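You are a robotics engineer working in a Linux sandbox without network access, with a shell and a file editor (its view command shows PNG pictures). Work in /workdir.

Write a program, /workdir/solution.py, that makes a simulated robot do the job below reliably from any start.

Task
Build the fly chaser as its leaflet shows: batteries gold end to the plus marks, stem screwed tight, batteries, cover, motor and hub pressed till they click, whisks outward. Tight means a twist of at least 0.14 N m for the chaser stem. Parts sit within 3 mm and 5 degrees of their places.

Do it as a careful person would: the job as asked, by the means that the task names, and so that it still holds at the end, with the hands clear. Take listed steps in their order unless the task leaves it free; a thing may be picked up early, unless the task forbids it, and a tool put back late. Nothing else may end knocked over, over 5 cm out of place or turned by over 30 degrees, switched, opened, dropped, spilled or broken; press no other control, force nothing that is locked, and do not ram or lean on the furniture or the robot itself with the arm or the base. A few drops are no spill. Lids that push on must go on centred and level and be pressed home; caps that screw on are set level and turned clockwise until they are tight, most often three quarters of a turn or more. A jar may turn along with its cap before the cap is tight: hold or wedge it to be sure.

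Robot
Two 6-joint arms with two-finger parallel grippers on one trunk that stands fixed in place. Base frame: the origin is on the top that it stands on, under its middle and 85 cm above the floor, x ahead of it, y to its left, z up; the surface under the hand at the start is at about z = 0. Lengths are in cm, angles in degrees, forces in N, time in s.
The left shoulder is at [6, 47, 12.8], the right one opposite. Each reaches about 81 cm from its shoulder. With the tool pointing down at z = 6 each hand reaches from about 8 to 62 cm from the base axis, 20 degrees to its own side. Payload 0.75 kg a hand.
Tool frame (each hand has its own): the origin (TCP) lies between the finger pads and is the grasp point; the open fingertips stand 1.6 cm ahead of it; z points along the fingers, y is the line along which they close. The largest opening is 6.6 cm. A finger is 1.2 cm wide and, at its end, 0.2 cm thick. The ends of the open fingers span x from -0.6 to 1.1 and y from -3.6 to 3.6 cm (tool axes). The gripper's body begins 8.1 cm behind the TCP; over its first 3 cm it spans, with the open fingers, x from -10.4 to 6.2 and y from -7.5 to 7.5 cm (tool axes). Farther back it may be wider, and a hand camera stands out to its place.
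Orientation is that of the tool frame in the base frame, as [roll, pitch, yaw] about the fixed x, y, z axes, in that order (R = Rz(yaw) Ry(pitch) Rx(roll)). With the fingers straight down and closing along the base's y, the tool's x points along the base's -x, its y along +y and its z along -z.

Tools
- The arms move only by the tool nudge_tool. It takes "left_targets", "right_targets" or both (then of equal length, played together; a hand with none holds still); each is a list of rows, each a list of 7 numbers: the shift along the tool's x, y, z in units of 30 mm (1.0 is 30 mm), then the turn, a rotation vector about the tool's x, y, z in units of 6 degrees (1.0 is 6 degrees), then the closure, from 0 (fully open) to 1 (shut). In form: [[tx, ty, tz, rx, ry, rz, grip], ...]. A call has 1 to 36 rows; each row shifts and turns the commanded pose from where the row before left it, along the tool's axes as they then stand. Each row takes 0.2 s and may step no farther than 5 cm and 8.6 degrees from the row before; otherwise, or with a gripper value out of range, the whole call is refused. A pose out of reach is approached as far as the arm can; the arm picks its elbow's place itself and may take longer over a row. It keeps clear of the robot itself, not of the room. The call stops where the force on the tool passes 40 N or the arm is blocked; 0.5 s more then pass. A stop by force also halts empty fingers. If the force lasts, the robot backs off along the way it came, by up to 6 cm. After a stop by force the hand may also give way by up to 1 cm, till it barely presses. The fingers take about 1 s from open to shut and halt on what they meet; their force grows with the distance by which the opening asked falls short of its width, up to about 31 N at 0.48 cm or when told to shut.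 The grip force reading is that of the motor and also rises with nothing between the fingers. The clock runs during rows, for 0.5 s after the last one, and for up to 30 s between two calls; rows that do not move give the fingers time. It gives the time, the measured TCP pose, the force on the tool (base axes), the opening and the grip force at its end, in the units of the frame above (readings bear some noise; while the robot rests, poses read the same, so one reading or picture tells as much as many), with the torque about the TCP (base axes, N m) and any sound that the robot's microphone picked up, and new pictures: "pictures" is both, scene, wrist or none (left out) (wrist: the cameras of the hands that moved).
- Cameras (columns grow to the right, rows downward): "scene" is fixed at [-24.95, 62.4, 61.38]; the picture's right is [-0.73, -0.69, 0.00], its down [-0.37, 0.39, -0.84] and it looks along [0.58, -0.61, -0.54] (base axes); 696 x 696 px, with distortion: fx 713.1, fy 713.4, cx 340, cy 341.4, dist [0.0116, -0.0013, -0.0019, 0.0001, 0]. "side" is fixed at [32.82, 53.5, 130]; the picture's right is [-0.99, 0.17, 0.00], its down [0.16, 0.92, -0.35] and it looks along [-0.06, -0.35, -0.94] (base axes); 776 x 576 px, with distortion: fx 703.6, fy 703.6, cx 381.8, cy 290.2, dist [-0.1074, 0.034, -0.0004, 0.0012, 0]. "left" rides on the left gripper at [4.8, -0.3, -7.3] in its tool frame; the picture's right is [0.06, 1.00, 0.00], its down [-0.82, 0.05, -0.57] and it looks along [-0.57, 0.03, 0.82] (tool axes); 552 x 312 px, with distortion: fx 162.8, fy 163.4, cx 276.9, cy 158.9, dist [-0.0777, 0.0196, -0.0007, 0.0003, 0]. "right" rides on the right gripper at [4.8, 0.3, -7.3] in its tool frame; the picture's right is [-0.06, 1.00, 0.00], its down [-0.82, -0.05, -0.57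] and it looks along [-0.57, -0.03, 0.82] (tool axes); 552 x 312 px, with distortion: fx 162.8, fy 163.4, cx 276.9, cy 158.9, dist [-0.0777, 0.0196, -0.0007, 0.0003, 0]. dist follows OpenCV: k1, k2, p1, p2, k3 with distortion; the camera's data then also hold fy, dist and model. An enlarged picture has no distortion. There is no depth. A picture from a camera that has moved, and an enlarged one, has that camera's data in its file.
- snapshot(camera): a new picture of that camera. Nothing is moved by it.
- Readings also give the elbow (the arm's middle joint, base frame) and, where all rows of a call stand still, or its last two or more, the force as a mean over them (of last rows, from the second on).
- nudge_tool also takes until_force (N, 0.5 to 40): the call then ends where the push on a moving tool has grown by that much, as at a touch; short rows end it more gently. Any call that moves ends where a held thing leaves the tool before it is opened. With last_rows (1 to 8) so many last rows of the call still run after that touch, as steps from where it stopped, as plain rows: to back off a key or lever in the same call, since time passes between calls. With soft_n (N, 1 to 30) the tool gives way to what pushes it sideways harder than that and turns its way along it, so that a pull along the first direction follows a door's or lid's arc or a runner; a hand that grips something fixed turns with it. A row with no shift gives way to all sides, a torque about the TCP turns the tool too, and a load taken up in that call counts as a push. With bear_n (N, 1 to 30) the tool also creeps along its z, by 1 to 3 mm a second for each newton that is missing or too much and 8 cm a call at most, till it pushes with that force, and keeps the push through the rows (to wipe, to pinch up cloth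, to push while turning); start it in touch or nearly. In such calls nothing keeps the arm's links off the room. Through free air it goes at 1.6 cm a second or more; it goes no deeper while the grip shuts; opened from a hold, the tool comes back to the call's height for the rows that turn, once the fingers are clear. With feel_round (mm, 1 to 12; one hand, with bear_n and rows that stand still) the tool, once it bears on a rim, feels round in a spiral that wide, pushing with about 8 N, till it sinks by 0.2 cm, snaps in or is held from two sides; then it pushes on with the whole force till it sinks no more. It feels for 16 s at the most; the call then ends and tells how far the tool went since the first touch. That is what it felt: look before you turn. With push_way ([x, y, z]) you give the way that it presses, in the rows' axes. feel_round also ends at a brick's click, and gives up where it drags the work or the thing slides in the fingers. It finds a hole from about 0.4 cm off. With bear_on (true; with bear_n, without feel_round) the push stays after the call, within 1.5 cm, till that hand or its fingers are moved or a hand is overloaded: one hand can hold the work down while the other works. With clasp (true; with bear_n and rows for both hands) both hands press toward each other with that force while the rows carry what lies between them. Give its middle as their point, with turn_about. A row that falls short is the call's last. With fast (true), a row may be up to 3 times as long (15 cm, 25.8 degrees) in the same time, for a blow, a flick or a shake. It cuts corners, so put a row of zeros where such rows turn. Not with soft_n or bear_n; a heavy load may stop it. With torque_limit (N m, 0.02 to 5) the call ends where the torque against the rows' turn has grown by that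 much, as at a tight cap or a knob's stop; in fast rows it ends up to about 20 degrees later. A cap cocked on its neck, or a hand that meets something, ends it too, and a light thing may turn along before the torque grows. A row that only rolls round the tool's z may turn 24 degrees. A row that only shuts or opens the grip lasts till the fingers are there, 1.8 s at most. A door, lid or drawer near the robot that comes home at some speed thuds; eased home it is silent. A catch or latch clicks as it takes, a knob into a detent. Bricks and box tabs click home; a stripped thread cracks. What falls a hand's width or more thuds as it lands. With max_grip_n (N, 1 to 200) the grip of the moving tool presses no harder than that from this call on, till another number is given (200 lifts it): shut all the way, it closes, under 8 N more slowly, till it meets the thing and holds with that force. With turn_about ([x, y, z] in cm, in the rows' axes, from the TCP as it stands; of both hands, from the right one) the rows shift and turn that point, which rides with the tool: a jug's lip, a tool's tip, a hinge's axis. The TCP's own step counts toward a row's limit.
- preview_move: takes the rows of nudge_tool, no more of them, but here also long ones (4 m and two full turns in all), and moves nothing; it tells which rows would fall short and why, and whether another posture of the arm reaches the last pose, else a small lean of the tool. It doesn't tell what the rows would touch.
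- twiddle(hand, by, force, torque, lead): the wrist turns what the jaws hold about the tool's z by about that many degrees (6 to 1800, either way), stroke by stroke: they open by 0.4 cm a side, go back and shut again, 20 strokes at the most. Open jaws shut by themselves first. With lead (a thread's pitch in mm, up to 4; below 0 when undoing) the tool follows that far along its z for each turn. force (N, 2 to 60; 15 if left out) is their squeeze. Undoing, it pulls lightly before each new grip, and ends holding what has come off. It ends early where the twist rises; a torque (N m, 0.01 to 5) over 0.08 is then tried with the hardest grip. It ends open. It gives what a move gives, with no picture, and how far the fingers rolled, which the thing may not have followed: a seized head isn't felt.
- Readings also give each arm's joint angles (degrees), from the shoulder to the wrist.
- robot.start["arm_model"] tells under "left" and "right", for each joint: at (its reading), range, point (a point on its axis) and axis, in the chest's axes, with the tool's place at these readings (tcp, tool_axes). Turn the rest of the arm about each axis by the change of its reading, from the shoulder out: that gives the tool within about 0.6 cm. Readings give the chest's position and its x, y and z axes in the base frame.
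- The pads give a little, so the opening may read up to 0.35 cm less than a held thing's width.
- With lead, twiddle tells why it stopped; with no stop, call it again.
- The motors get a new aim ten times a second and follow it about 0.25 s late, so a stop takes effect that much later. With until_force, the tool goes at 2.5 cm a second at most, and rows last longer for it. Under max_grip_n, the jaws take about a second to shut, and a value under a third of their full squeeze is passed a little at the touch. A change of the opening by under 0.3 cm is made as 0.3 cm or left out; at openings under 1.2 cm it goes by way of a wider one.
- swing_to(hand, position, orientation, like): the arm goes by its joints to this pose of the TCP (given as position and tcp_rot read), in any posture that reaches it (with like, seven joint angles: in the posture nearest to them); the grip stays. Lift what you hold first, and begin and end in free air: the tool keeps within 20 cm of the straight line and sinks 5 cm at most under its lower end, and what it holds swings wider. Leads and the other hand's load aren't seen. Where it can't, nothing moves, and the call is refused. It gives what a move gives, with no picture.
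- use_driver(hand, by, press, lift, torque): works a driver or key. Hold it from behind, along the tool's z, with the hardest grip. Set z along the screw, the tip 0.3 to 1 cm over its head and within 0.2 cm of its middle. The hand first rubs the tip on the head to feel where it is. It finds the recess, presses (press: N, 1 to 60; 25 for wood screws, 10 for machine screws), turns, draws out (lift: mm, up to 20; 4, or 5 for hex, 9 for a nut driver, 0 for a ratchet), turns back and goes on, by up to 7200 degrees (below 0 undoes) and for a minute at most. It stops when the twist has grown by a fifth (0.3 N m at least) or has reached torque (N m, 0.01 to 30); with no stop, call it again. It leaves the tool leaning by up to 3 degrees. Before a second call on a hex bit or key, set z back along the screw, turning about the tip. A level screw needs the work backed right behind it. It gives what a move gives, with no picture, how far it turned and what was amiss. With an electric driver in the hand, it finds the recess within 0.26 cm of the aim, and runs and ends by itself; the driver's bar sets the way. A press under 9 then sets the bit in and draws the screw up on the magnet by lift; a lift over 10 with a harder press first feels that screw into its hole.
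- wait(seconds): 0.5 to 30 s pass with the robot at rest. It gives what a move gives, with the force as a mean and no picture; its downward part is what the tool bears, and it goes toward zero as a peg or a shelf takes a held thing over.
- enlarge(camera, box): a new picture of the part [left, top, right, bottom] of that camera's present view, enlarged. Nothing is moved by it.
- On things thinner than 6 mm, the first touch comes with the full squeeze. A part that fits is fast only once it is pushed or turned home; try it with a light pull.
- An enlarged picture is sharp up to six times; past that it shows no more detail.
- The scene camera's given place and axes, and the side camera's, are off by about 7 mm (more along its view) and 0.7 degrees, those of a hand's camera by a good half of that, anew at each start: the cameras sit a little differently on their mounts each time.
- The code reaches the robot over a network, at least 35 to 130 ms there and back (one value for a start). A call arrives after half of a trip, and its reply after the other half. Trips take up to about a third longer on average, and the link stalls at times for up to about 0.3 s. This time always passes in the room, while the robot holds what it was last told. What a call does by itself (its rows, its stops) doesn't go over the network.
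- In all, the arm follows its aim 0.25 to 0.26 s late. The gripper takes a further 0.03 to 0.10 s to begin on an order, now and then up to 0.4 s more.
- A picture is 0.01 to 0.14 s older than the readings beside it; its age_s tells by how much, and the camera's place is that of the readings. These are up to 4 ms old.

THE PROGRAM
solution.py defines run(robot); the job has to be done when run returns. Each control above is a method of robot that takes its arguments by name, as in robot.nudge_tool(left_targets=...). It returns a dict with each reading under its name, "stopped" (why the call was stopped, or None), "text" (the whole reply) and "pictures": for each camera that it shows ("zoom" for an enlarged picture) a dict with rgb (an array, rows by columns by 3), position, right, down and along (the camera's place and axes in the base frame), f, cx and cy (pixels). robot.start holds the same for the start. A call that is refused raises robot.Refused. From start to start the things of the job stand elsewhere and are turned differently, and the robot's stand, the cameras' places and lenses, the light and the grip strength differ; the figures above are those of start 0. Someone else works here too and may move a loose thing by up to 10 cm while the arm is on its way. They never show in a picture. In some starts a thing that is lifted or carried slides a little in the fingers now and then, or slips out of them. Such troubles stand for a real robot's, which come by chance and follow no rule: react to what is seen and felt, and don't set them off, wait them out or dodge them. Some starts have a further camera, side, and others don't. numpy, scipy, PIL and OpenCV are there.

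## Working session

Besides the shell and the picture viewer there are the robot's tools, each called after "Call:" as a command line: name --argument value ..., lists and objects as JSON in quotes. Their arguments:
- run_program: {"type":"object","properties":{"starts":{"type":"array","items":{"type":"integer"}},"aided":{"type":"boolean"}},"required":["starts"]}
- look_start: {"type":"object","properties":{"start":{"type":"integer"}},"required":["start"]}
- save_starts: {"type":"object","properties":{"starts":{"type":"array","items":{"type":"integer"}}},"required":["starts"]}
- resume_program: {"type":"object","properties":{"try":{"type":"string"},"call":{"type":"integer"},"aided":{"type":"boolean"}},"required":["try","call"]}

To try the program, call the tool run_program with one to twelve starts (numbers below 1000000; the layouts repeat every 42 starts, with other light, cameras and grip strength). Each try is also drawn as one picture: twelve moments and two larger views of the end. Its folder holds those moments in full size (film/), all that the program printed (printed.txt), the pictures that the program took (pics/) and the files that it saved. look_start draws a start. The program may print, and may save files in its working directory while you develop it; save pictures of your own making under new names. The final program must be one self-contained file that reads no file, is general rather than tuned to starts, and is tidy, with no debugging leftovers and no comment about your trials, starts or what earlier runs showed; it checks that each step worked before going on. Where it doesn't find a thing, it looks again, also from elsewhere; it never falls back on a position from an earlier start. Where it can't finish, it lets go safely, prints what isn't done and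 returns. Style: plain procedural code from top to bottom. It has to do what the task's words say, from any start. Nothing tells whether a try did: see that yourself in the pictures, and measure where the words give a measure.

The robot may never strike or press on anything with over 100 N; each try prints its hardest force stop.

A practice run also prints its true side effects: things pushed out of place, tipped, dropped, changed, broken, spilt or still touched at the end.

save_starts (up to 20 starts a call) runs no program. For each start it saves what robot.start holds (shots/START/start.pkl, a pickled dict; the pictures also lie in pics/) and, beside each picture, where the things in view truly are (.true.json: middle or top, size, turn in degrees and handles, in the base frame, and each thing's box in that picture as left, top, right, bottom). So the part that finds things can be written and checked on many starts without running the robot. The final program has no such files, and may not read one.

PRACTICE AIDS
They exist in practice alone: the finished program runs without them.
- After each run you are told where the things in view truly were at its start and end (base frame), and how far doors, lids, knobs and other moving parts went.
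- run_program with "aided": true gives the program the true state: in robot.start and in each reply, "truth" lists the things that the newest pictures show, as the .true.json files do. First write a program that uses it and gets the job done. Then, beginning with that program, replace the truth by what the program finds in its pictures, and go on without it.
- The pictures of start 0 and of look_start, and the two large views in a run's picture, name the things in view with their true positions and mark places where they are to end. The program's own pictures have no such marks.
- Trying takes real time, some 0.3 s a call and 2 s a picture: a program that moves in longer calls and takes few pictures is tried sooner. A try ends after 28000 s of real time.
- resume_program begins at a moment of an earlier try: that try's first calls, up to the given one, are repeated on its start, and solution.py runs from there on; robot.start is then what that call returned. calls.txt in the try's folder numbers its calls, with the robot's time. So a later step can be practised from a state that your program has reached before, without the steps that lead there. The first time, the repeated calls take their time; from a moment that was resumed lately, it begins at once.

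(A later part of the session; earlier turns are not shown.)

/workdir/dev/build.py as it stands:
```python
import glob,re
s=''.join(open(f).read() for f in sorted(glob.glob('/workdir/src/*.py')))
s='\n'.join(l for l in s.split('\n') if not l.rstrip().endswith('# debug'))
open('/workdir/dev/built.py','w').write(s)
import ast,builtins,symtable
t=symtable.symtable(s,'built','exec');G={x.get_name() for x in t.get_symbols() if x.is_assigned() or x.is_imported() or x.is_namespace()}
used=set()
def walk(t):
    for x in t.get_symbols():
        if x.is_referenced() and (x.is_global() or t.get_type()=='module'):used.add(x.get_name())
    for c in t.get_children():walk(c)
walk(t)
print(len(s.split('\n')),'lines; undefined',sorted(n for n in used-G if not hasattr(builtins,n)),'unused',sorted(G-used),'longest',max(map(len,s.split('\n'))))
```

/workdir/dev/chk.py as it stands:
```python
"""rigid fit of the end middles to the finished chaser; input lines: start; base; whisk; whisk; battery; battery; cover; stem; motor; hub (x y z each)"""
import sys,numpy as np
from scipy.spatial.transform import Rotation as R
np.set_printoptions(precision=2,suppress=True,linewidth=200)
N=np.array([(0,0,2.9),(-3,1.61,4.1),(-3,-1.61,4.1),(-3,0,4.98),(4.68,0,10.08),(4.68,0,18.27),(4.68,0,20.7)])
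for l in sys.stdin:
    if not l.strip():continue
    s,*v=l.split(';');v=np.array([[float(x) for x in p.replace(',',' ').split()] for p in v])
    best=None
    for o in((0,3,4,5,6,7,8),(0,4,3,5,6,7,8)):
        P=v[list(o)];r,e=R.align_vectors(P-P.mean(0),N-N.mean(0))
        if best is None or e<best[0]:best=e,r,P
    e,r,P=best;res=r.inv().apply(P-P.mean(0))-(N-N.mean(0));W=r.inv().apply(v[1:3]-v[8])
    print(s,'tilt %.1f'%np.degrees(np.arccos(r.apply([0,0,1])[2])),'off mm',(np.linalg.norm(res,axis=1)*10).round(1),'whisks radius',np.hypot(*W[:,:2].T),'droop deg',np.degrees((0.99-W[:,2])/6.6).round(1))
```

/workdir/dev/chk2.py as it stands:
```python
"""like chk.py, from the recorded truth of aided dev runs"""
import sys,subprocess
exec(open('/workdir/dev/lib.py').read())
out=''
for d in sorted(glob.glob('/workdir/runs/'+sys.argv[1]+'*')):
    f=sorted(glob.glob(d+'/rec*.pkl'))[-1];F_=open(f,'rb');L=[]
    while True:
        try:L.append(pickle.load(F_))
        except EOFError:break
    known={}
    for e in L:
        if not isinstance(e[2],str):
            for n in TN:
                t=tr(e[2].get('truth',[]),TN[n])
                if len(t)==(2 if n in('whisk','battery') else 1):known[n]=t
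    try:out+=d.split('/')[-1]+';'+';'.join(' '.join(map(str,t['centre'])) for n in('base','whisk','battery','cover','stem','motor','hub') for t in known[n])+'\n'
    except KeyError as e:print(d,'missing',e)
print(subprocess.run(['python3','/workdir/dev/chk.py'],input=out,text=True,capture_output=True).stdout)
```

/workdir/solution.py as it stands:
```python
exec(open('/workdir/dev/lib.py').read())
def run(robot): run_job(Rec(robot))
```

Call:
run_program --starts '[12644,12601,12604,12607,12608,12611,12614,12615,12618,12620]' --aided true

```text
start 12644: the program ran to its end; ended at 1111 s after 986 calls; force stops 0; side effects: none; picture: runs/096_start12644/film.png
truly, at the start (base frame, cm): fly chaser base middle [25.8, 20.7, 2.9], turned -24.0 degrees; pink fly whisk middle [31.5, 37.4, 2.4], turned -89.0 degrees; pink fly whisk middle [38.0, 37.5, 2.4], turned -89.0 degrees; chaser battery middle [22.8, 46.2, 1.5], turned 43.0 degrees; chaser battery middle [22.0, 39.7, 1.5], turned -120.0 degrees; battery cover middle [26.2, 0.4, 2.8], turned -89.0 degrees; chaser stem middle [37.7, 1.2, 7.5], turned 91.0 degrees; motor head middle [43.6, 10.3, 2.4], turned -117.0 degrees; red rotor hub middle [29.4, -7.0, 1.6], turned 36.0 degrees; impulse bag sealer film dial middle [49.9, -49.5, 5.6], turned to 0.0 degrees (shut 0.0, open 90.0); wafer rolls bag middle [31.9, -38.9, 1.3]; impulse bag sealer press arm middle [55.0, -31.4, 13.2], turned to -24.0 degrees (shut -24.0, open 0.0); impulse bag sealer middle [50.0, -35.0, 4.3], turned -90.0 degrees; market dial scale pan middle [56.8, 38.8, 20.3], slid to 0.0 (shut 0.0, open 1.6); ribbon reel middle [47.0, -65.0, 1.1], turned 90.0 degrees; label printer print button middle [51.0, 54.5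, 7.8], slid to -0.0 (shut 0.0, open 0.2)
truly, at the end (base frame, cm): fly chaser base middle [25.9, 20.9, 2.9], turned -22.0 degrees; pink fly whisk middle [26.7, 11.3, 21.4], turned -113.0 degrees; pink fly whisk middle [33.6, 27.2, 21.4], turned 67.0 degrees; chaser battery middle [23.7, 23.5, 4.1], turned -22.0 degrees; chaser battery middle [22.5, 20.6, 4.1], turned -22.0 degrees; battery cover middle [23.1, 22.0, 5.0], turned -22.0 degrees; chaser stem middle [30.2, 19.2, 10.1], turned 128.0 degrees; motor head middle [30.2, 19.2, 18.3], turned -138.0 degrees; red rotor hub middle [30.2, 19.2, 20.7], turned 67.0 degrees; wafer rolls bag middle [31.9, -38.9, 1.3]; cookie can lid middle [26.5, 53.5, 0.2], turned 90.0 degrees; market dial scale pan middle [56.8, 38.8, 20.3], slid to 0.0 (shut 0.0, open 1.6); order card middle [28.0, -22.0, 0.0], turned -90.0 degrees; impulse bag sealer press arm middle [55.0, -31.4, 13.2], turned to -24.0 degrees (shut -24.0, open 0.0); small parts board middle [31.9, 16.0, 1.6], turned -89.0 degrees; empty cookie can middle [27.0, 64.0, 5.0], turned 90.0 degrees
truly, parts that move: impulse bag sealer film dial turns from 0 (shut) to 90 (open) degrees: 0 at the start, 0 to 0 on the way, 0 at the end; impulse bag sealer press arm turns from -24 (shut) to 0 (open) degrees: -24 at the start, -24 to -24 on the way, -24 at the end; market dial scale pan slides from 0 (shut) to 16 (open) mm: 0 at the start, 0 to 0 on the way, 0 at the end; label printer print button slides from 0 (shut) to 2 (open) mm: -0 at the start, -0 to -0 on the way, -0 at the end; label printer roll cover turns from 0 (shut) to 100 (open) degrees: -0 at the start, -0 to -0 on the way, -0 at the end

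start 12601: the program ran to its end; ended at 1000 s after 910 calls; force stops 0; side effects: none; picture: runs/096_start12601/film.png
truly, at the start (base frame, cm): fly chaser base middle [22.3, 5.1, 2.9], turned 180.0 degrees; pink fly whisk middle [26.1, 27.0, 1.9], turned -84.0 degrees; pink fly whisk middle [31.5, 41.9, 0.8], turned 93.0 degrees; chaser battery middle [22.9, 39.1, 1.5], turned 77.0 degrees; chaser battery middle [27.5, 42.7, 1.3], turned 83.0 degrees; battery cover middle [29.3, -14.1, 2.8], turned 31.0 degrees; chaser stem middle [32.7, -4.0, 7.5], turned 90.0 degrees; motor head middle [38.5, -4.7, 2.4], turned -137.0 degrees; red rotor hub middle [16.6, -21.1, 1.4], turned 84.0 degrees; small parts board middle [27.2, 11.0, 1.6], turned -90.0 degrees; fly chaser leaflet middle [53.0, 0.5, 13.3], turned -90.0 degrees; market dial scale pan middle [56.7, 32.4, 20.3], slid to 0.0 (shut 0.0, open 1.6); label printer print button middle [46.0, 49.5, 7.8], slid to -0.0 (shut 0.0, open 0.2); label printer roll cover middle [53.3, 52.0, 10.4], turned to -0.0 degrees (shut 0.0, open 100.0); order card middle [23.0, -27.0, 0.0], turned -90.0 degrees; cookie can lid middle [21.5, 48.5, 0.2], turned 90.0 degrees
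truly, at the end (base frame, cm): fly chaser base middle [22.2, 5.2, 2.9], turned 179.0 degrees; pink fly whisk middle [19.4, -3.1, 21.4], turned -78.0 degrees; pink fly whisk middle [15.8, 13.8, 21.4], turned 102.0 degrees; chaser battery middle [25.2, 6.8, 4.1], turned 179.0 degrees; chaser battery middle [25.2, 3.6, 4.1], turned 179.0 degrees; battery cover middle [25.2, 5.2, 5.0], turned -1.0 degrees; chaser stem middle [17.6, 5.3, 10.1], turned -152.0 degrees; motor head middle [17.6, 5.3, 18.3], turned -112.0 degrees; red rotor hub middle [17.6, 5.3, 20.7], turned -78.0 degrees; wafer rolls bag middle [27.0, -43.9, 1.3]; impulse bag sealer press arm middle [50.0, -36.4, 13.2], turned to -24.0 degrees (shut -24.0, open 0.0); order card middle [22.9, -27.0, 0.0], turned -89.0 degrees; cookie can lid middle [21.5, 48.5, 0.2], turned 90.0 degrees; label printer print button middle [46.0, 49.5, 7.8], slid to -0.0 (shut 0.0, open 0.2); empty cookie can middle [22.0, 59.0, 5.0], turned 90.0 degrees; market dial scale pan middle [56.7, 32.4, 20.3], slid to 0.0 (shut 0.0, open 1.6)
truly, parts that move: market dial scale pan slides from 0 (shut) to 16 (open) mm: 0 at the start, 0 to 0 on the way, 0 at the end; label printer print button slides from 0 (shut) to 2 (open) mm: -0 at the start, -0 to -0 on the way, -0 at the end; label printer roll cover turns from 0 (shut) to 100 (open) degrees: -0 at the start, -0 to -0 on the way, -0 at the end; impulse bag sealer press arm turns from -24 (shut) to 0 (open) degrees: -24 at the start, -24 to -24 on the way, -24 at the end; impulse bag sealer film dial turns from 0 (shut) to 90 (open) degrees: 0 at the start, 0 to 0 on the way, 0 at the end; can seamer lifting lever turns from 0 (shut) to 50 (open) degrees: 0 at the start,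 0 to 0 on the way, 0 at the end

start 12604: the program ran to its end; ended at 1120 s after 981 calls; force stops 0; side effects: none; picture: runs/096_start12604/film.png
truly, at the start (base frame, cm): fly chaser base middle [20.0, 7.9, 2.7], turned -156.0 degrees; pink fly whisk middle [32.2, 27.3, 2.4], turned -90.0 degrees; pink fly whisk middle [42.1, 34.1, 0.6], turned 123.0 degrees; chaser battery middle [26.4, 19.0, 1.5], turned -112.0 degrees; chaser battery middle [21.1, 38.3, 1.2], turned 98.0 degrees; battery cover middle [34.2, -22.9, 2.8], turned 160.0 degrees; chaser stem middle [37.7, -9.0, 7.5], turned 90.0 degrees; motor head middle [37.3, 5.8, 2.5], turned 113.0 degrees; red rotor hub middle [23.7, -20.4, 1.6], turned -16.0 degrees; small parts board middle [32.2, 6.0, 1.6], turned -90.0 degrees; market dial scale pan middle [60.9, 27.2, 20.3], slid to 0.0 (shut 0.0, open 1.6); cookie can lid middle [26.5, 43.5, 0.2], turned 90.0 degrees; fly chaser leaflet middle [58.0, -4.5, 13.3], turned -90.0 degrees; market dial scale middle [60.5, 27.2, 8.5], turned -86.0 degrees; empty cookie can middle [27.0, 54.0, 5.0], turned 90.0 degrees; label printer roll cover middle [58.3, 47.0, 10.4], turned to -0.0 degrees (shut 0.0, open 100.0)
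truly, at the end (base frame, cm): fly chaser base middle [18.4, 7.5, 2.6], turned -150.0 degrees; pink fly whisk middle [13.2, -3.8, 20.7], turned -89.0 degrees; pink fly whisk middle [13.1, 13.6, 20.8], turned 90.0 degrees; chaser battery middle [20.1, 10.3, 4.0], turned -149.0 degrees; chaser battery middle [21.7, 7.5, 4.1], turned -150.0 degrees; battery cover middle [20.9, 8.9, 4.9], turned -151.0 degrees; chaser stem middle [13.9, 5.1, 9.5], turned 106.0 degrees; motor head middle [13.4, 4.9, 17.6], turned 9.0 degrees; red rotor hub middle [13.2, 4.9, 20.1], turned -89.0 degrees; cookie can lid middle [26.5, 43.5, 0.2], turned 90.0 degrees; order card middle [28.0, -32.0, 0.0], turned -90.0 degrees; empty cookie can middle [27.0, 54.0, 5.0], turned 90.0 degrees; wafer rolls bag middle [31.9, -48.9, 1.3]; cookie can lid middle [27.0, 65.0, 10.2], turned 90.0 degrees; impulse bag sealer press arm middle [55.0, -41.4, 13.2], turned to -24.0 degrees (shut -24.0, open 0.0); cashew cookie middle [27.0, 65.0, 4.3], turned 90.0 degrees
truly, parts that move: market dial scale pan slides from 0 (shut) to 16 (open) mm: 0 at the start, 0 to 0 on the way, 0 at the end; label printer roll cover turns from 0 (shut) to 100 (open) degrees: -0 at the start, -0 to -0 on the way, -0 at the end; label printer print button slides from 0 (shut) to 2 (open) mm: -0 at the start, -0 to -0 on the way, -0 at the end; impulse bag sealer press arm turns from -24 (shut) to 0 (open) degrees: -24 at the start, -24 to -24 on the way, -24 at the end; impulse bag sealer film dial turns from 0 (shut) to 90 (open) degrees: 0 at the start, 0 to 0 on the way, 0 at the end; can seamer lifting lever turns from 0 (shut) to 50 (open) degrees: 0 at the start, 0 to 0 on the way, 0 at the end

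start 12607: the program ran to its end; ended at 985 s after 946 calls; force stops 0; side effects: none; picture: runs/096_start12607/film.png
truly, at the start (base frame, cm): fly chaser base middle [21.0, -12.7, 2.7], turned 165.0 degrees; pink fly whisk middle [25.0, 21.1, 1.3], turned -29.0 degrees; pink fly whisk middle [38.7, 17.3, 2.4], turned -90.0 degrees; chaser battery middle [37.4, 30.4, 0.7], turned -176.0 degrees; chaser battery middle [44.9, 20.8, 1.3], turned -170.0 degrees; battery cover middle [25.4, -31.8, 2.8], turned -12.0 degrees; chaser stem middle [37.7, -19.0, 7.5], turned 90.0 degrees; motor head middle [39.5, -23.7, 2.4], turned -165.0 degrees; red rotor hub middle [35.5, -34.2, 1.6], turned -90.0 degrees; small parts board middle [32.2, -4.0, 1.6], turned -90.0 degrees; market dial scale pan middle [59.3, 17.5, 20.3], slid to 0.0 (shut 0.0, open 1.6); fly chaser leaflet middle [57.8, -14.9, 13.3], turned -88.0 degrees; market dial scale middle [59.0, 17.5, 8.5], turned -92.0 degrees; order card middle [28.0, -42.0, 0.0], turned -90.0 degrees; label printer print button middle [51.0, 34.5, 7.8], slid to -0.0 (shut 0.0, open 0.2); impulse bag sealer press arm middle [55.0, -51.4, 13.2], turned to -24.0 degrees (shut -24.0, open 0.0)
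truly, at the end (base frame, cm): fly chaser base middle [20.8, -12.9, 2.7], turned 163.0 degrees; pink fly whisk middle [12.8, -20.0, 20.6], turned -103.0 degrees; pink fly whisk middle [16.9, -3.1, 21.0], turned 76.0 degrees; chaser battery middle [23.1, -15.2, 4.2], turned 163.0 degrees; chaser battery middle [24.1, -12.2, 4.2], turned 163.0 degrees; battery cover middle [23.5, -13.7, 5.0], turned -17.0 degrees; chaser stem middle [15.8, -11.5, 9.5], turned 108.0 degrees; motor head middle [15.1, -11.5, 17.6], turned 7.0 degrees; red rotor hub middle [14.9, -11.5, 20.1], turned 77.0 degrees; cookie can lid middle [27.0, 55.0, 10.2], turned 90.0 degrees; empty cookie can middle [27.0, 44.0, 5.0], turned 90.0 degrees; cookie can lid middle [26.5, 33.5, 0.2], turned 90.0 degrees; order card middle [28.0, -42.0, 0.0], turned -90.0 degrees; cashew cookie middle [27.0, 55.0, 4.3], turned 90.0 degrees; full cookie can middle [27.0, 55.0, 5.0], turned 90.0 degrees; label printer print button middle [51.0, 34.5, 7.8], slid to -0.0 (shut 0.0, open 0.2)
truly, parts that move: market dial scale pan slides from 0 (shut) to 16 (open) mm: 0 at the start, 0 to 0 on the way, 0 at the end; label printer print button slides from 0 (shut) to 2 (open) mm: -0 at the start, -0 to -0 on the way, -0 at the end; impulse bag sealer press arm turns from -24 (shut) to 0 (open) degrees: -24 at the start, -24 to -24 on the way, -24 at the end; can seamer lifting lever turns from 0 (shut) to 50 (open) degrees: 0 at the start, 0 to 0 on the way, 0 at the end; label printer roll cover turns from 0 (shut) to 100 (open) degrees: -0 at the start, -0 to -0 on the way, -0 at the end

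start 12608: the program ran to its end; ended at 1137 s after 998 calls; force stops 0; side effects: none; picture: runs/096_start12608/film.png
truly, at the start (base frame, cm): fly chaser base middle [16.2, 9.8, 2.8], turned 32.0 degrees; pink fly whisk middle [27.2, 27.3, 2.4], turned -90.0 degrees; pink fly whisk middle [33.7, 27.3, 2.4], turned -90.0 degrees; chaser battery middle [17.4, 27.4, 1.5], turned -32.0 degrees; chaser battery middle [22.3, 22.7, 1.5], turned -105.0 degrees; battery cover middle [25.1, -11.3, 2.8], turned -95.0 degrees; chaser stem middle [32.7, -9.0, 7.5], turned 90.0 degrees; motor head middle [34.4, 7.8, 2.4], turned -116.0 degrees; red rotor hub middle [23.2, -24.3, 1.6], turned 36.0 degrees; market dial scale pan middle [51.2, 29.1, 20.3], slid to 0.0 (shut 0.0, open 1.6); fly chaser leaflet middle [51.2, -3.7, 13.3], turned -90.0 degrees; small parts board middle [27.2, 6.0, 1.6], turned -90.0 degrees; market dial scale middle [50.8, 29.2, 8.5], turned -97.0 degrees; label printer print button middle [46.0, 44.5, 7.8], slid to -0.0 (shut 0.0, open 0.2); order card middle [23.0, -32.0, 0.0], turned -90.0 degrees; cookie can lid middle [21.5, 43.5, 0.2], turned 90.0 degrees
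truly, at the end (base frame, cm): fly chaser base middle [15.8, 9.8, 2.7], turned 30.0 degrees; pink fly whisk middle [24.5, 5.7, 21.9], turned -47.0 degrees; pink fly whisk middle [12.6, 18.3, 21.0], turned 133.0 degrees; chaser battery middle [13.9, 6.9, 3.8], turned 30.0 degrees; chaser battery middle [12.4, 9.7, 3.7], turned 30.0 degrees; battery cover middle [13.1, 8.3, 4.6], turned -150.0 degrees; chaser stem middle [19.4, 12.0, 10.2], turned 144.0 degrees; motor head middle [18.8, 12.0, 18.3], turned -164.0 degrees; red rotor hub middle [18.6, 12.0, 20.7], turned -47.0 degrees; cookie can lid middle [21.5, 43.5, 0.2], turned 90.0 degrees; order card middle [23.0, -32.0, 0.0], turned -90.0 degrees; market dial scale pan middle [51.2, 29.1, 20.3], slid to 0.0 (shut 0.0, open 1.6); empty cookie can middle [22.0, 54.0, 5.0], turned 90.0 degrees; wafer rolls bag middle [26.9, -48.9, 1.3]; impulse bag sealer press arm middle [50.0, -41.4, 13.2], turned to -24.0 degrees (shut -24.0, open 0.0); label printer print button middle [46.0, 44.5, 7.8], slid to -0.0 (shut 0.0, open 0.2)
truly, parts that move: market dial scale pan slides from 0 (shut) to 16 (open) mm: 0 at the start, 0 to 0 on the way, 0 at the end; label printer print button slides from 0 (shut) to 2 (open) mm: -0 at the start, -0 to -0 on the way, -0 at the end; impulse bag sealer press arm turns from -24 (shut) to 0 (open) degrees: -24 at the start, -24 to -24 on the way, -24 at the end; label printer roll cover turns from 0 (shut) to 100 (open) degrees: -0 at the start, -0 to -0 on the way, -0 at the end; impulse bag sealer film dial turns from 0 (shut) to 90 (open) degrees: 0 at the start, 0 to 0 on the way, 0 at the end
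battery: the battery is not where it was seen
battery: the battery is not where it should be

start 12611: the program ran to its end; ended at 1054 s after 1019 calls; force stops 0; side effects: none; picture: runs/096_start12611/film.png
truly, at the start (base frame, cm): fly chaser base middle [24.3, 5.7, 2.9], turned 57.0 degrees; pink fly whisk middle [32.2, 27.4, 2.4], turned -90.0 degrees; pink fly whisk middle [41.7, 26.9, 2.0], turned -150.0 degrees; chaser battery middle [22.2, 35.2, 1.5], turned -114.0 degrees; chaser battery middle [19.1, 24.9, 0.7], turned -86.0 degrees; battery cover middle [29.5, -9.7, 2.8], turned 146.0 degrees; chaser stem middle [37.7, -9.0, 7.5], turned 90.0 degrees; motor head middle [46.4, -25.6, 1.7], turned -43.0 degrees; red rotor hub middle [29.9, -21.4, 1.6], turned -69.0 degrees; market dial scale pan middle [59.9, 27.7, 20.3], slid to 0.0 (shut 0.0, open 1.6); small parts board middle [32.2, 6.0, 1.6], turned -90.0 degrees; market dial scale middle [59.5, 27.7, 8.5], turned -92.0 degrees; fly chaser leaflet middle [58.4, -5.2, 13.3], turned -89.0 degrees; cookie can lid middle [26.5, 43.5, 0.2], turned 90.0 degrees; label printer roll cover middle [58.3, 47.0, 10.4], turned to -0.0 degrees (shut 0.0, open 100.0); order card middle [28.0, -32.0, 0.0], turned -90.0 degrees
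truly, at the end (base frame, cm): fly chaser base middle [24.3, 5.9, 2.9], turned 58.0 degrees; pink fly whisk middle [24.3, 1.4, 21.3], turned -106.0 degrees; pink fly whisk middle [29.1, 18.1, 21.5], turned 74.0 degrees; chaser battery middle [21.3, 4.1, 4.1], turned 58.0 degrees; chaser battery middle [24.1, 2.5, 4.2], turned 59.0 degrees; battery cover middle [22.7, 3.3, 5.0], turned 59.0 degrees; chaser stem middle [26.7, 9.8, 10.1], turned 17.0 degrees; motor head middle [26.7, 9.7, 18.3], turned -159.0 degrees; red rotor hub middle [26.7, 9.7, 20.7], turned 74.0 degrees; cookie can lid middle [26.5, 43.5, 0.2], turned 90.0 degrees; order card middle [28.0, -32.0, 0.0], turned -90.0 degrees; empty cookie can middle [27.0, 54.0, 5.0], turned 90.0 degrees; wafer rolls bag middle [32.0, -48.9, 1.3]; cookie can lid middle [27.0, 65.0, 10.2], turned 90.0 degrees; impulse bag sealer press arm middle [55.0, -41.4, 13.2], turned to -24.0 degrees (shut -24.0, open 0.0); cashew cookie middle [27.0, 65.0, 4.3], turned 90.0 degrees
truly, parts that move: market dial scale pan slides from 0 (shut) to 16 (open) mm: 0 at the start, 0 to 0 on the way, 0 at the end; label printer roll cover turns from 0 (shut) to 100 (open) degrees: -0 at the start, -0 to -0 on the way, -0 at the end; label printer print button slides from 0 (shut) to 2 (open) mm: -0 at the start, -0 to -0 on the way, -0 at the end; impulse bag sealer press arm turns from -24 (shut) to 0 (open) degrees: -24 at the start, -24 to -24 on the way, -24 at the end; impulse bag sealer film dial turns from 0 (shut) to 90 (open) degrees: 0 at the start, 0 to 0 on the way, 0 at the end
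hub: the hub is not where it was seen
hub: the hub is not where it should be

start 12614: the program ran to its end; ended at 1219 s after 1098 calls; force stops 0; side effects: none; picture: runs/096_start12614/film.png
truly, at the start (base frame, cm): fly chaser base middle [35.2, 13.9, 2.9], turned 9.0 degrees; pink fly whisk middle [38.1, 29.2, 0.8], turned -162.0 degrees; pink fly whisk middle [20.5, 34.8, 0.4], turned 88.0 degrees; chaser battery middle [25.6, 38.4, 0.7], turned 13.0 degrees; chaser battery middle [27.2, 23.1, 1.5], turned -133.0 degrees; battery cover middle [26.1, -16.2, 2.8], turned -177.0 degrees; chaser stem middle [37.7, -9.0, 7.5], turned 90.0 degrees; motor head middle [47.5, -17.4, 1.7], turned -18.0 degrees; red rotor hub middle [19.8, -21.5, 0.8], turned 87.0 degrees; small parts board middle [32.2, 6.0, 1.6], turned -90.0 degrees; market dial scale pan middle [56.7, 29.5, 20.3], slid to 0.0 (shut 0.0, open 1.6); market dial scale middle [56.4, 29.6, 8.5], turned -97.0 degrees; fly chaser leaflet middle [58.7, -5.0, 13.3], turned -89.0 degrees; label printer print button middle [51.0, 44.5, 7.8], slid to -0.0 (shut 0.0, open 0.2); cookie can lid middle [26.5, 43.6, 0.2], turned 90.0 degrees; label printer roll cover middle [58.3, 47.0, 10.4], turned to -0.0 degrees (shut 0.0, open 100.0)
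truly, at the end (base frame, cm): fly chaser base middle [35.3, 13.9, 2.9], turned 12.0 degrees; pink fly whisk middle [47.1, 10.1, 21.4], turned -34.0 degrees; pink fly whisk middle [32.6, 19.7, 21.5], turned 146.0 degrees; chaser battery middle [32.0, 14.9, 4.1], turned 11.0 degrees; chaser battery middle [32.7, 11.8, 4.1], turned 11.0 degrees; battery cover middle [32.4, 13.3, 5.0], turned 12.0 degrees; chaser stem middle [39.8, 14.9, 10.1], turned -143.0 degrees; motor head middle [39.8, 14.9, 18.3], turned 16.0 degrees; red rotor hub middle [39.8, 14.9, 20.7], turned 146.0 degrees; cookie can lid middle [26.5, 43.6, 0.2], turned 90.0 degrees; order card middle [28.0, -32.0, 0.0], turned -90.0 degrees; empty cookie can middle [27.0, 54.0, 5.0], turned 90.0 degrees; wafer rolls bag middle [31.9, -48.9, 1.3]; cookie can lid middle [27.0, 65.0, 10.2], turned 90.0 degrees; impulse bag sealer press arm middle [55.0, -41.4, 13.2], turned to -24.0 degrees (shut -24.0, open 0.0); market dial scale pan middle [56.7, 29.5, 20.3], slid to 0.0 (shut 0.0, open 1.6)
truly, parts that move: market dial scale pan slides from 0 (shut) to 16 (open) mm: 0 at the start, 0 to 0 on the way, 0 at the end; label printer print button slides from 0 (shut) to 2 (open) mm: -0 at the start, -0 to -0 on the way, -0 at the end; label printer roll cover turns from 0 (shut) to 100 (open) degrees: -0 at the start, -0 to -0 on the way, -0 at the end; impulse bag sealer press arm turns from -24 (shut) to 0 (open) degrees: -24 at the start, -24 to -24 on the way, -24 at the end; impulse bag sealer film dial turns from 0 (shut) to 90 (open) degrees: 0 at the start, 0 to 0 on the way, 0 at the end
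whisk: the fingers missed the whisk

start 12615: the program ran to its end; ended at 983 s after 906 calls; force stops 0; side effects: none; picture: runs/096_start12615/film.png
truly, at the start (base frame, cm): fly chaser base middle [27.1, 20.0, 2.9], turned 170.0 degrees; pink fly whisk middle [33.1, 35.3, 2.4], turned 86.0 degrees; pink fly whisk middle [38.7, 37.4, 2.4], turned -90.0 degrees; chaser battery middle [26.5, 46.2, 1.5], turned 26.0 degrees; chaser battery middle [27.2, 30.0, 1.5], turned 67.0 degrees; battery cover middle [26.9, -0.3, 2.8], turned 77.0 degrees; chaser stem middle [37.7, 1.0, 7.5], turned 90.0 degrees; motor head middle [41.5, -13.1, 2.4], turned 88.0 degrees; red rotor hub middle [30.0, -14.6, 1.6], turned -49.0 degrees; impulse bag sealer film dial middle [49.9, -49.5, 5.6], turned to 0.0 degrees (shut 0.0, open 90.0); wafer rolls bag middle [31.9, -38.9, 1.3]; impulse bag sealer press arm middle [55.0, -31.4, 13.2], turned to -24.0 degrees (shut -24.0, open 0.0); impulse bag sealer middle [50.0, -35.0, 4.3], turned -90.0 degrees; label printer print button middle [51.0, 54.5, 7.8], slid to -0.0 (shut 0.0, open 0.2); cookie can lid middle [26.5, 53.5, 0.2], turned 90.0 degrees; ribbon reel middle [47.0, -65.0, 1.1], turned 90.0 degrees
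truly, at the end (base frame, cm): fly chaser base middle [27.0, 20.1, 2.9], turned 169.0 degrees; pink fly whisk middle [14.2, 18.4, 21.4], turned -163.0 degrees; pink fly whisk middle [30.7, 23.6, 21.4], turned 17.0 degrees; chaser battery middle [29.6, 18.0, 4.1], turned 169.0 degrees; chaser battery middle [30.3, 21.1, 4.1], turned 169.0 degrees; battery cover middle [30.0, 19.6, 5.0], turned 169.0 degrees; chaser stem middle [22.5, 21.0, 10.1], turned -66.0 degrees; motor head middle [22.5, 21.0, 18.3], turned -63.0 degrees; red rotor hub middle [22.5, 21.0, 20.7], turned 17.0 degrees; wafer rolls bag middle [31.9, -38.9, 1.3]; cookie can lid middle [26.5, 53.5, 0.2], turned 90.0 degrees; order card middle [28.0, -22.0, 0.0], turned -90.0 degrees; impulse bag sealer press arm middle [55.0, -31.4, 13.2], turned to -24.0 degrees (shut -24.0, open 0.0); empty cookie can middle [27.0, 64.0, 5.0], turned 90.0 degrees; small parts board middle [32.2, 16.0, 1.6], turned -90.0 degrees; impulse bag sealer film dial middle [49.9, -49.5, 5.6], turned to 0.0 degrees (shut 0.0, open 90.0)
truly, parts that move: impulse bag sealer film dial turns from 0 (shut) to 90 (open) degrees: 0 at the start, 0 to 0 on the way, 0 at the end; impulse bag sealer press arm turns from -24 (shut) to 0 (open) degrees: -24 at the start, -24 to -24 on the way, -24 at the end; label printer print button slides from 0 (shut) to 2 (open) mm: -0 at the start, -0 to -0 on the way, -0 at the end; market dial scale pan slides from 0 (shut) to 16 (open) mm: 0 at the start, 0 to 0 on the way, 0 at the end; label printer roll cover turns from 0 (shut) to 100 (open) degrees: -0 at the start, -0 to -0 on the way, -0 at the end

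start 12618: the program ran to its end; ended at 936 s after 879 calls; force stops 0; side effects: none; picture: runs/096_start12618/film.png
truly, at the start (base frame, cm): fly chaser base middle [29.7, 2.5, 2.9], turned 115.0 degrees; pink fly whisk middle [32.2, 22.3, 2.4], turned -90.0 degrees; pink fly whisk middle [43.6, 20.4, 0.9], turned -70.0 degrees; chaser battery middle [23.1, 35.1, 0.7], turned -14.0 degrees; chaser battery middle [24.8, 21.6, 1.7], turned -89.0 degrees; battery cover middle [23.1, -15.7, 2.8], turned -27.0 degrees; chaser stem middle [37.7, -14.0, 7.5], turned 90.0 degrees; motor head middle [40.3, 5.4, 2.4], turned -134.0 degrees; red rotor hub middle [23.0, -24.9, 1.6], turned 140.0 degrees; small parts board middle [32.2, 1.0, 1.6], turned -90.0 degrees; fly chaser leaflet middle [56.8, -9.6, 13.3], turned -92.0 degrees; market dial scale pan middle [62.9, 24.2, 20.3], slid to -0.0 (shut 0.0, open 1.6); order card middle [28.0, -37.0, 0.0], turned -90.0 degrees; label printer print button middle [51.0, 39.5, 7.8], slid to -0.0 (shut 0.0, open 0.2); cookie can lid middle [26.8, 39.2, 0.2], turned 93.0 degrees; market dial scale middle [62.6, 24.3, 8.5], turned -101.0 degrees
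truly, at the end (base frame, cm): fly chaser base middle [29.5, 2.7, 2.9], turned 114.0 degrees; pink fly whisk middle [24.3, -1.1, 21.4], turned -113.0 degrees; pink fly whisk middle [31.1, 14.9, 21.4], turned 67.0 degrees; chaser battery middle [29.3, -0.7, 4.1], turned 114.0 degrees; chaser battery middle [32.2, 0.6, 4.1], turned 114.0 degrees; battery cover middle [30.8, 0.0, 5.0], turned 114.0 degrees; chaser stem middle [27.7, 6.9, 10.1], turned 132.0 degrees; motor head middle [27.7, 6.9, 18.3], turned 24.0 degrees; red rotor hub middle [27.7, 6.9, 20.7], turned -113.0 degrees; empty cookie can middle [27.0, 49.0, 5.0], turned 90.0 degrees; cookie can lid middle [27.0, 60.0, 10.2], turned 90.0 degrees; cookie can lid middle [26.6, 40.6, 0.2], turned 96.0 degrees; order card middle [28.0, -37.0, 0.0], turned -90.0 degrees; wafer rolls bag middle [31.9, -53.9, 1.3]; label printer print button middle [51.0, 39.5, 7.8], slid to -0.0 (shut 0.0, open 0.2); cashew cookie middle [27.0, 60.0, 4.3], turned 90.0 degrees
truly, parts that move: market dial scale pan slides from 0 (shut) to 16 (open) mm: -0 at the start, -0 to -0 on the way, -0 at the end; label printer print button slides from 0 (shut) to 2 (open) mm: -0 at the start, -0 to -0 on the way, -0 at the end; label printer roll cover turns from 0 (shut) to 100 (open) degrees: -0 at the start, -0 to -0 on the way, -0 at the end; impulse bag sealer press arm turns from -24 (shut) to 0 (open) degrees: -24 at the start, -24 to -24 on the way, -24 at the end; impulse bag sealer film dial turns from 0 (shut) to 90 (open) degrees: 0 at the start, 0 to 0 on the way, 0 at the end

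start 12620: the program ran to its end; ended at 1101 s after 1017 calls; force stops 0; side effects: none; picture: runs/096_start12620/film.png
truly, at the start (base frame, cm): fly chaser base middle [22.5, 2.6, 2.8], turned -165.0 degrees; pink fly whisk middle [23.4, 38.6, 0.6], turned 35.0 degrees; pink fly whisk middle [40.8, 22.2, 0.8], turned -120.0 degrees; chaser battery middle [21.3, 28.5, 1.5], turned -95.0 degrees; chaser battery middle [36.9, 40.7, 0.7], turned -164.0 degrees; battery cover middle [22.6, -11.9, 2.8], turned -165.0 degrees; chaser stem middle [36.5, -8.9, 7.5], turned 88.0 degrees; motor head middle [39.9, -14.1, 2.4], turned 122.0 degrees; red rotor hub middle [25.9, -21.9, 1.6], turned -62.0 degrees; market dial scale pan middle [58.1, 29.0, 20.3], slid to 0.0 (shut 0.0, open 1.6); small parts board middle [31.4, 6.2, 1.6], turned -92.0 degrees; fly chaser leaflet middle [58.5, -4.6, 13.3], turned -89.0 degrees; market dial scale middle [57.7, 29.0, 8.5], turned -99.0 degrees; cookie can lid middle [26.5, 43.5, 0.2], turned 90.0 degrees; order card middle [28.0, -32.0, 0.0], turned -90.0 degrees; label printer roll cover middle [58.3, 47.0, 10.4], turned to -0.0 degrees (shut 0.0, open 100.0)
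truly, at the end (base frame, cm): fly chaser base middle [22.2, 2.8, 2.8], turned -167.0 degrees; pink fly whisk middle [21.9, 9.1, 21.2], turned 57.0 degrees; pink fly whisk middle [12.5, -5.5, 21.1], turned -123.0 degrees; chaser battery middle [24.7, 5.0, 4.1], turned -167.0 degrees; chaser battery middle [25.4, 1.9, 4.1], turned -167.0 degrees; battery cover middle [25.0, 3.4, 4.9], turned -168.0 degrees; chaser stem middle [17.5, 1.8, 9.8], turned -161.0 degrees; motor head middle [17.3, 1.8, 18.0], turned -152.0 degrees; red rotor hub middle [17.2, 1.8, 20.4], turned 57.0 degrees; cookie can lid middle [26.5, 43.5, 0.2], turned 90.0 degrees; order card middle [28.0, -32.0, 0.0], turned -90.0 degrees; empty cookie can middle [27.0, 54.0, 5.0], turned 90.0 degrees; wafer rolls bag middle [31.9, -48.9, 1.3]; cookie can lid middle [27.0, 65.0, 10.2], turned 90.0 degrees; label printer print button middle [51.0, 44.5, 7.8], slid to -0.0 (shut 0.0, open 0.2); market dial scale pan middle [58.1, 29.0, 20.3], slid to 0.0 (shut 0.0, open 1.6)
truly, parts that move: market dial scale pan slides from 0 (shut) to 16 (open) mm: 0 at the start, 0 to 0 on the way, 0 at the end; label printer roll cover turns from 0 (shut) to 100 (open) degrees: -0 at the start, -0 to -0 on the way, -0 at the end; label printer print button slides from 0 (shut) to 2 (open) mm: -0 at the start, -0 to -0 on the way, -0 at the end; impulse bag sealer press arm turns from -24 (shut) to 0 (open) degrees: -24 at the start, -24 to -24 on the way, -24 at the end; impulse bag sealer film dial turns from 0 (shut) to 90 (open) degrees: 0 at the start, 0 to 0 on the way, 0 at the end; can seamer lifting lever turns from 0 (shut) to 50 (open) degrees: 0 at the start, 0 to 0 on the way, 0 at the end
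battery: the battery is not where it was seen
battery: the battery is not where it should be
```

```bash
cd /workdir; python3 dev/chk2.py 096; grep -H "TROUBLE" runs/096*/log.txt | cut -c1-140; cat runs/096*/printed.txt | grep -c "Giving\|not heard"; grep -B14 "fingers missed" runs/096_start12614/log.txt | grep -v misfit | cut -c1-220
```

```text
096_start12601 tilt 0.3 off mm [0.2 0.1 0.3 0.3 0.5 0.1 0.3] whisks radius [8.59 8.69] droop deg [2.6 2.4]
096_start12604 tilt 3.7 off mm [0.3 0.7 0.6 0.2 0.4 0.8 0.3] whisks radius [8.69 8.71] droop deg [2.  3.8]
096_start12607 tilt 4.7 off mm [0.5 1.1 0.5 0.4 0.3 0.6 0.2] whisks radius [8.75 8.65] droop deg [2.9 2.1]
096_start12608 tilt 4.2 off mm [0.5 0.6 0.4 0.3 0.4 0.4 0.7] whisks radius [8.68 8.68] droop deg [1.8 2.3]
096_start12611 tilt 0.5 off mm [0.5 0.5 1.2 0.3 0.3 0.4 0.5] whisks radius [8.64 8.74] droop deg [2.8 2.2]
096_start12614 tilt 0.3 off mm [0.4 0.2 0.6 0.6 0.4 0.1 0.3] whisks radius [8.74 8.65] droop deg [2.8 1.4]
096_start12615 tilt 0.3 off mm [0.4 0.7 0.4 0.6 0.4 0.1 0.3] whisks radius [8.7 8.6] droop deg [2.8 2.2]
096_start12618 tilt 0.4 off mm [0.3 0.1 0.4 0.7 0.6 0.1 0.3] whisks radius [8.69 8.69] droop deg [2.4 2.6]
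096_start12620 tilt 1.3 off mm [0.4 0.7 0.8 0.8 0.7 0.6 0.6] whisks radius [8.69 8.67] droop deg [2.6 1.6]
096_start12644 tilt 0.2 off mm [0.2 0.3 0.6 0.4 0.2 0.1 0.2] whisks radius [8.64 8.69] droop deg [2.6 2.4]

runs/096_start12608/log.txt:114 TROUBLE the battery is not where it was seen
runs/096_start12608/log.txt:131 TROUBLE the battery is not where it should be
runs/096_start12611/log.txt:678 TROUBLE the hub is not where it was seen
runs/096_start12611/log.txt:701 TROUBLE the hub is not where it should be
runs/096_start12614/log.txt:855 TROUBLE the fingers missed the whisk
runs/096_start12620/log.txt:189 TROUBLE the battery is not where it was seen
runs/096_start12620/log.txt:209 TROUBLE the battery is not where it should be
0
807 shut 1.28 32.7
811 held 0.93 [-0.06 -0.01 -0.01  0.36  0.29  0.41]
811 carry left relay 23.52
811 lay [25.44 22.68  2.23] [0.08 0.04 1.  ]
816 held 0.92 [-0.03  0.02  0.02 -0.11 -0.16 -0.05]
827 creep 147:3,-8/0 132:1,1/0 103:3,-1/2 103:2,1/3 91:0,8/4 72:-3,9/3 50:-2,7/3 23:-1,4/3 22:-1,4/8 23:-2,4/11 [-0.02  0.05 -0.23]
836 lying 0.64
836 whisk    m0.64 d[0.57 0.01 0.6 ] yaw -2 tilt 167/48
836   by board 0.71 [-0.07  0.04  0.15  0.01 -0.01  0.05]
836 plan left two handovers 36.01 [ 0.2   0.   -1.96] [-0.21  0.08 -0.98] 0.8 1.8 
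842 hover 0.35 79 [-0.07  0.24 -0.46  2.66 -3.18  4.42]
853 creep 177:-13,-7/0 161:-6,2/1 144:-2,0/0 123:-11,3/2 97:-1,12/0 77:6,0/0 73:4,3/1 45:2,5/0 31:2,2/0 9:2,0/0 [0.   0.02 0.17]
854 shut 0.0 25.5
855 TROUBLE the fingers missed the whisk
```

```bash
cd /workdir && python3 dev/build.py && cmp dev/built.py dev/sol_096.py && cp dev/built.py solution.py && python3 -m py_compile solution.py && sed -n 1,32p solution.py; echo ---; grep -n -i "debug\|note(\|trace\|truth\|pickle\|open(\|save_state\|verdict\|layout\|start [0-9]\|trial run\|/workdir" solution.py; echo ---; grep -n "print(" solution.py; grep -n -A4 "^def off_foot" solution.py; python3 -c "print([(s,s%42) for s in (555598,378066,881102,856953,221413,931508,762083,630331,289587,840502,126061,867512)])"; ls runs | grep -c "555598\|378066\|881102\|856953\|221413\|931508\|762083\|630331\|289587\|840502\|126061\|867512"; cat dev/chk.py; head -2 dev/fin2.txt
```

```text
2406 lines; undefined [] unused ['clear_of_hand', 'run'] longest 148
"""Builds the fly chaser: batteries, cover, stem, motor, hub and whisks, in the leaflet's order.

The hands' cameras find every part by fitting its shape to the edges in their pictures.  One hand takes the part, hands
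it over or lays it down where that is needed, and lowers it into its seat while the other hand's camera watches.
Push fits are pressed till they click and the stem is twisted till it is tight.  Each part is checked by sight before the next.
"""
from contextlib import suppress
from itertools import islice, product

import cv2
import numpy as np
from numpy.linalg import inv
from scipy.sparse.csgraph import dijkstra
from scipy.spatial import ConvexHull
from scipy.spatial.distance import cdist
from scipy.spatial.transform import Rotation

# ---------------------------------------------------------------------------
# Poses are 4 x 4 matrices; lengths are in cm and angles in degrees.
# ---------------------------------------------------------------------------

X, Y, Z = np.eye(3)


def rot(vector):
    return cv2.Rodrigues(np.radians(np.asarray(vector, float)))[0]


def rotvec(R):
    return np.degrees(Rotation.from_matrix(R[:3, :3]).as_rotvec())


---
2001:    return max(part['T'] @ ALIKE[part['name']], key=lambda T: np.trace(T[:3, :3].T @ place[:3, :3]))
---
2185:            print(f'survey: {trouble}')
2364:            print(f'{name}: {trouble}')
2381:            print(f"{part['name']}: {trouble}")
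2384:        print('A part was pressed hard, but its click was not heard.')
2398:        print(f"Giving up: {trouble}. Not fitted: {', '.join(left_to_do)}.")
1480:def off_foot(hand, postures, balls):
1481-    """How far the robot takes the tool to be from the round space about the arm's foot that it keeps it out of."""
1482-    balls = carried(tool_at(hand, postures - state[hand]['offsets']), balls)
1483-    return (np.maximum(norm(balls[..., :2] - SHOULDER[hand][:2]) - 11, balls[..., 2] - 8) - balls[..., 3]).min(-1)
1484-
[(555598, 22), (378066, 24), (881102, 26), (856953, 27), (221413, 31), (931508, 32), (762083, 35), (630331, 37), (289587, 39), (840502, 40), (126061, 19), (867512, 2)]
0
"""rigid fit of the end middles to the finished chaser; input lines: start; base; whisk; whisk; battery; battery; cover; stem; motor; hub (x y z each)"""
import sys,numpy as np
from scipy.spatial.transform import Rotation as R
np.set_printoptions(precision=2,suppress=True,linewidth=200)
N=np.array([(0,0,2.9),(-3,1.61,4.1),(-3,-1.61,4.1),(-3,0,4.98),(4.68,0,10.08),(4.68,0,18.27),(4.68,0,20.7)])
for l in sys.stdin:
    if not l.strip():continue
    s,*v=l.split(';');v=np.array([[float(x) for x in p.replace(',',' ').split()] for p in v])
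    best=None
    for o in((0,3,4,5,6,7,8),(0,4,3,5,6,7,8)):
        P=v[list(o)];r,e=R.align_vectors(P-P.mean(0),N-N.mean(0))
        if best is None or e<best[0]:best=e,r,P
    e,r,P=best;res=r.inv().apply(P-P.mean(0))-(N-N.mean(0));W=r.inv().apply(v[1:3]-v[8])
    print(s,'tilt %.1f'%np.degrees(np.arccos(r.apply([0,0,1])[2])),'off mm',(np.linalg.norm(res,axis=1)*10).round(1),'whisks radius',np.hypot(*W[:,:2].T),'droop deg',np.degrees((0.99-W[:,2])/6.6).round(1))
512538; 35.1, -4.3, 2.9; 32.0, -13.6, 21.4; 29.1, 3.6, 21.5; 37.8, -2.3, 4.1; 38.3, -5.5, 4.1; 38.1, -3.9, 5.0; 30.5, -5.0, 10.1; 30.5, -5.0, 18.3; 30.5, -5.0, 20.7
198617; 21.3, 5.1, 2.9; 13.2, 0.3, 20.5; 19.1, 16.6, 21.4; 24.2, 3.8, 4.5; 21.8, 1.7, 4.2; 22.9, 2.7, 5.1; 17.5, 8.6, 9.7; 16.5, 8.5, 17.8; 16.2, 8.5, 20.3
```

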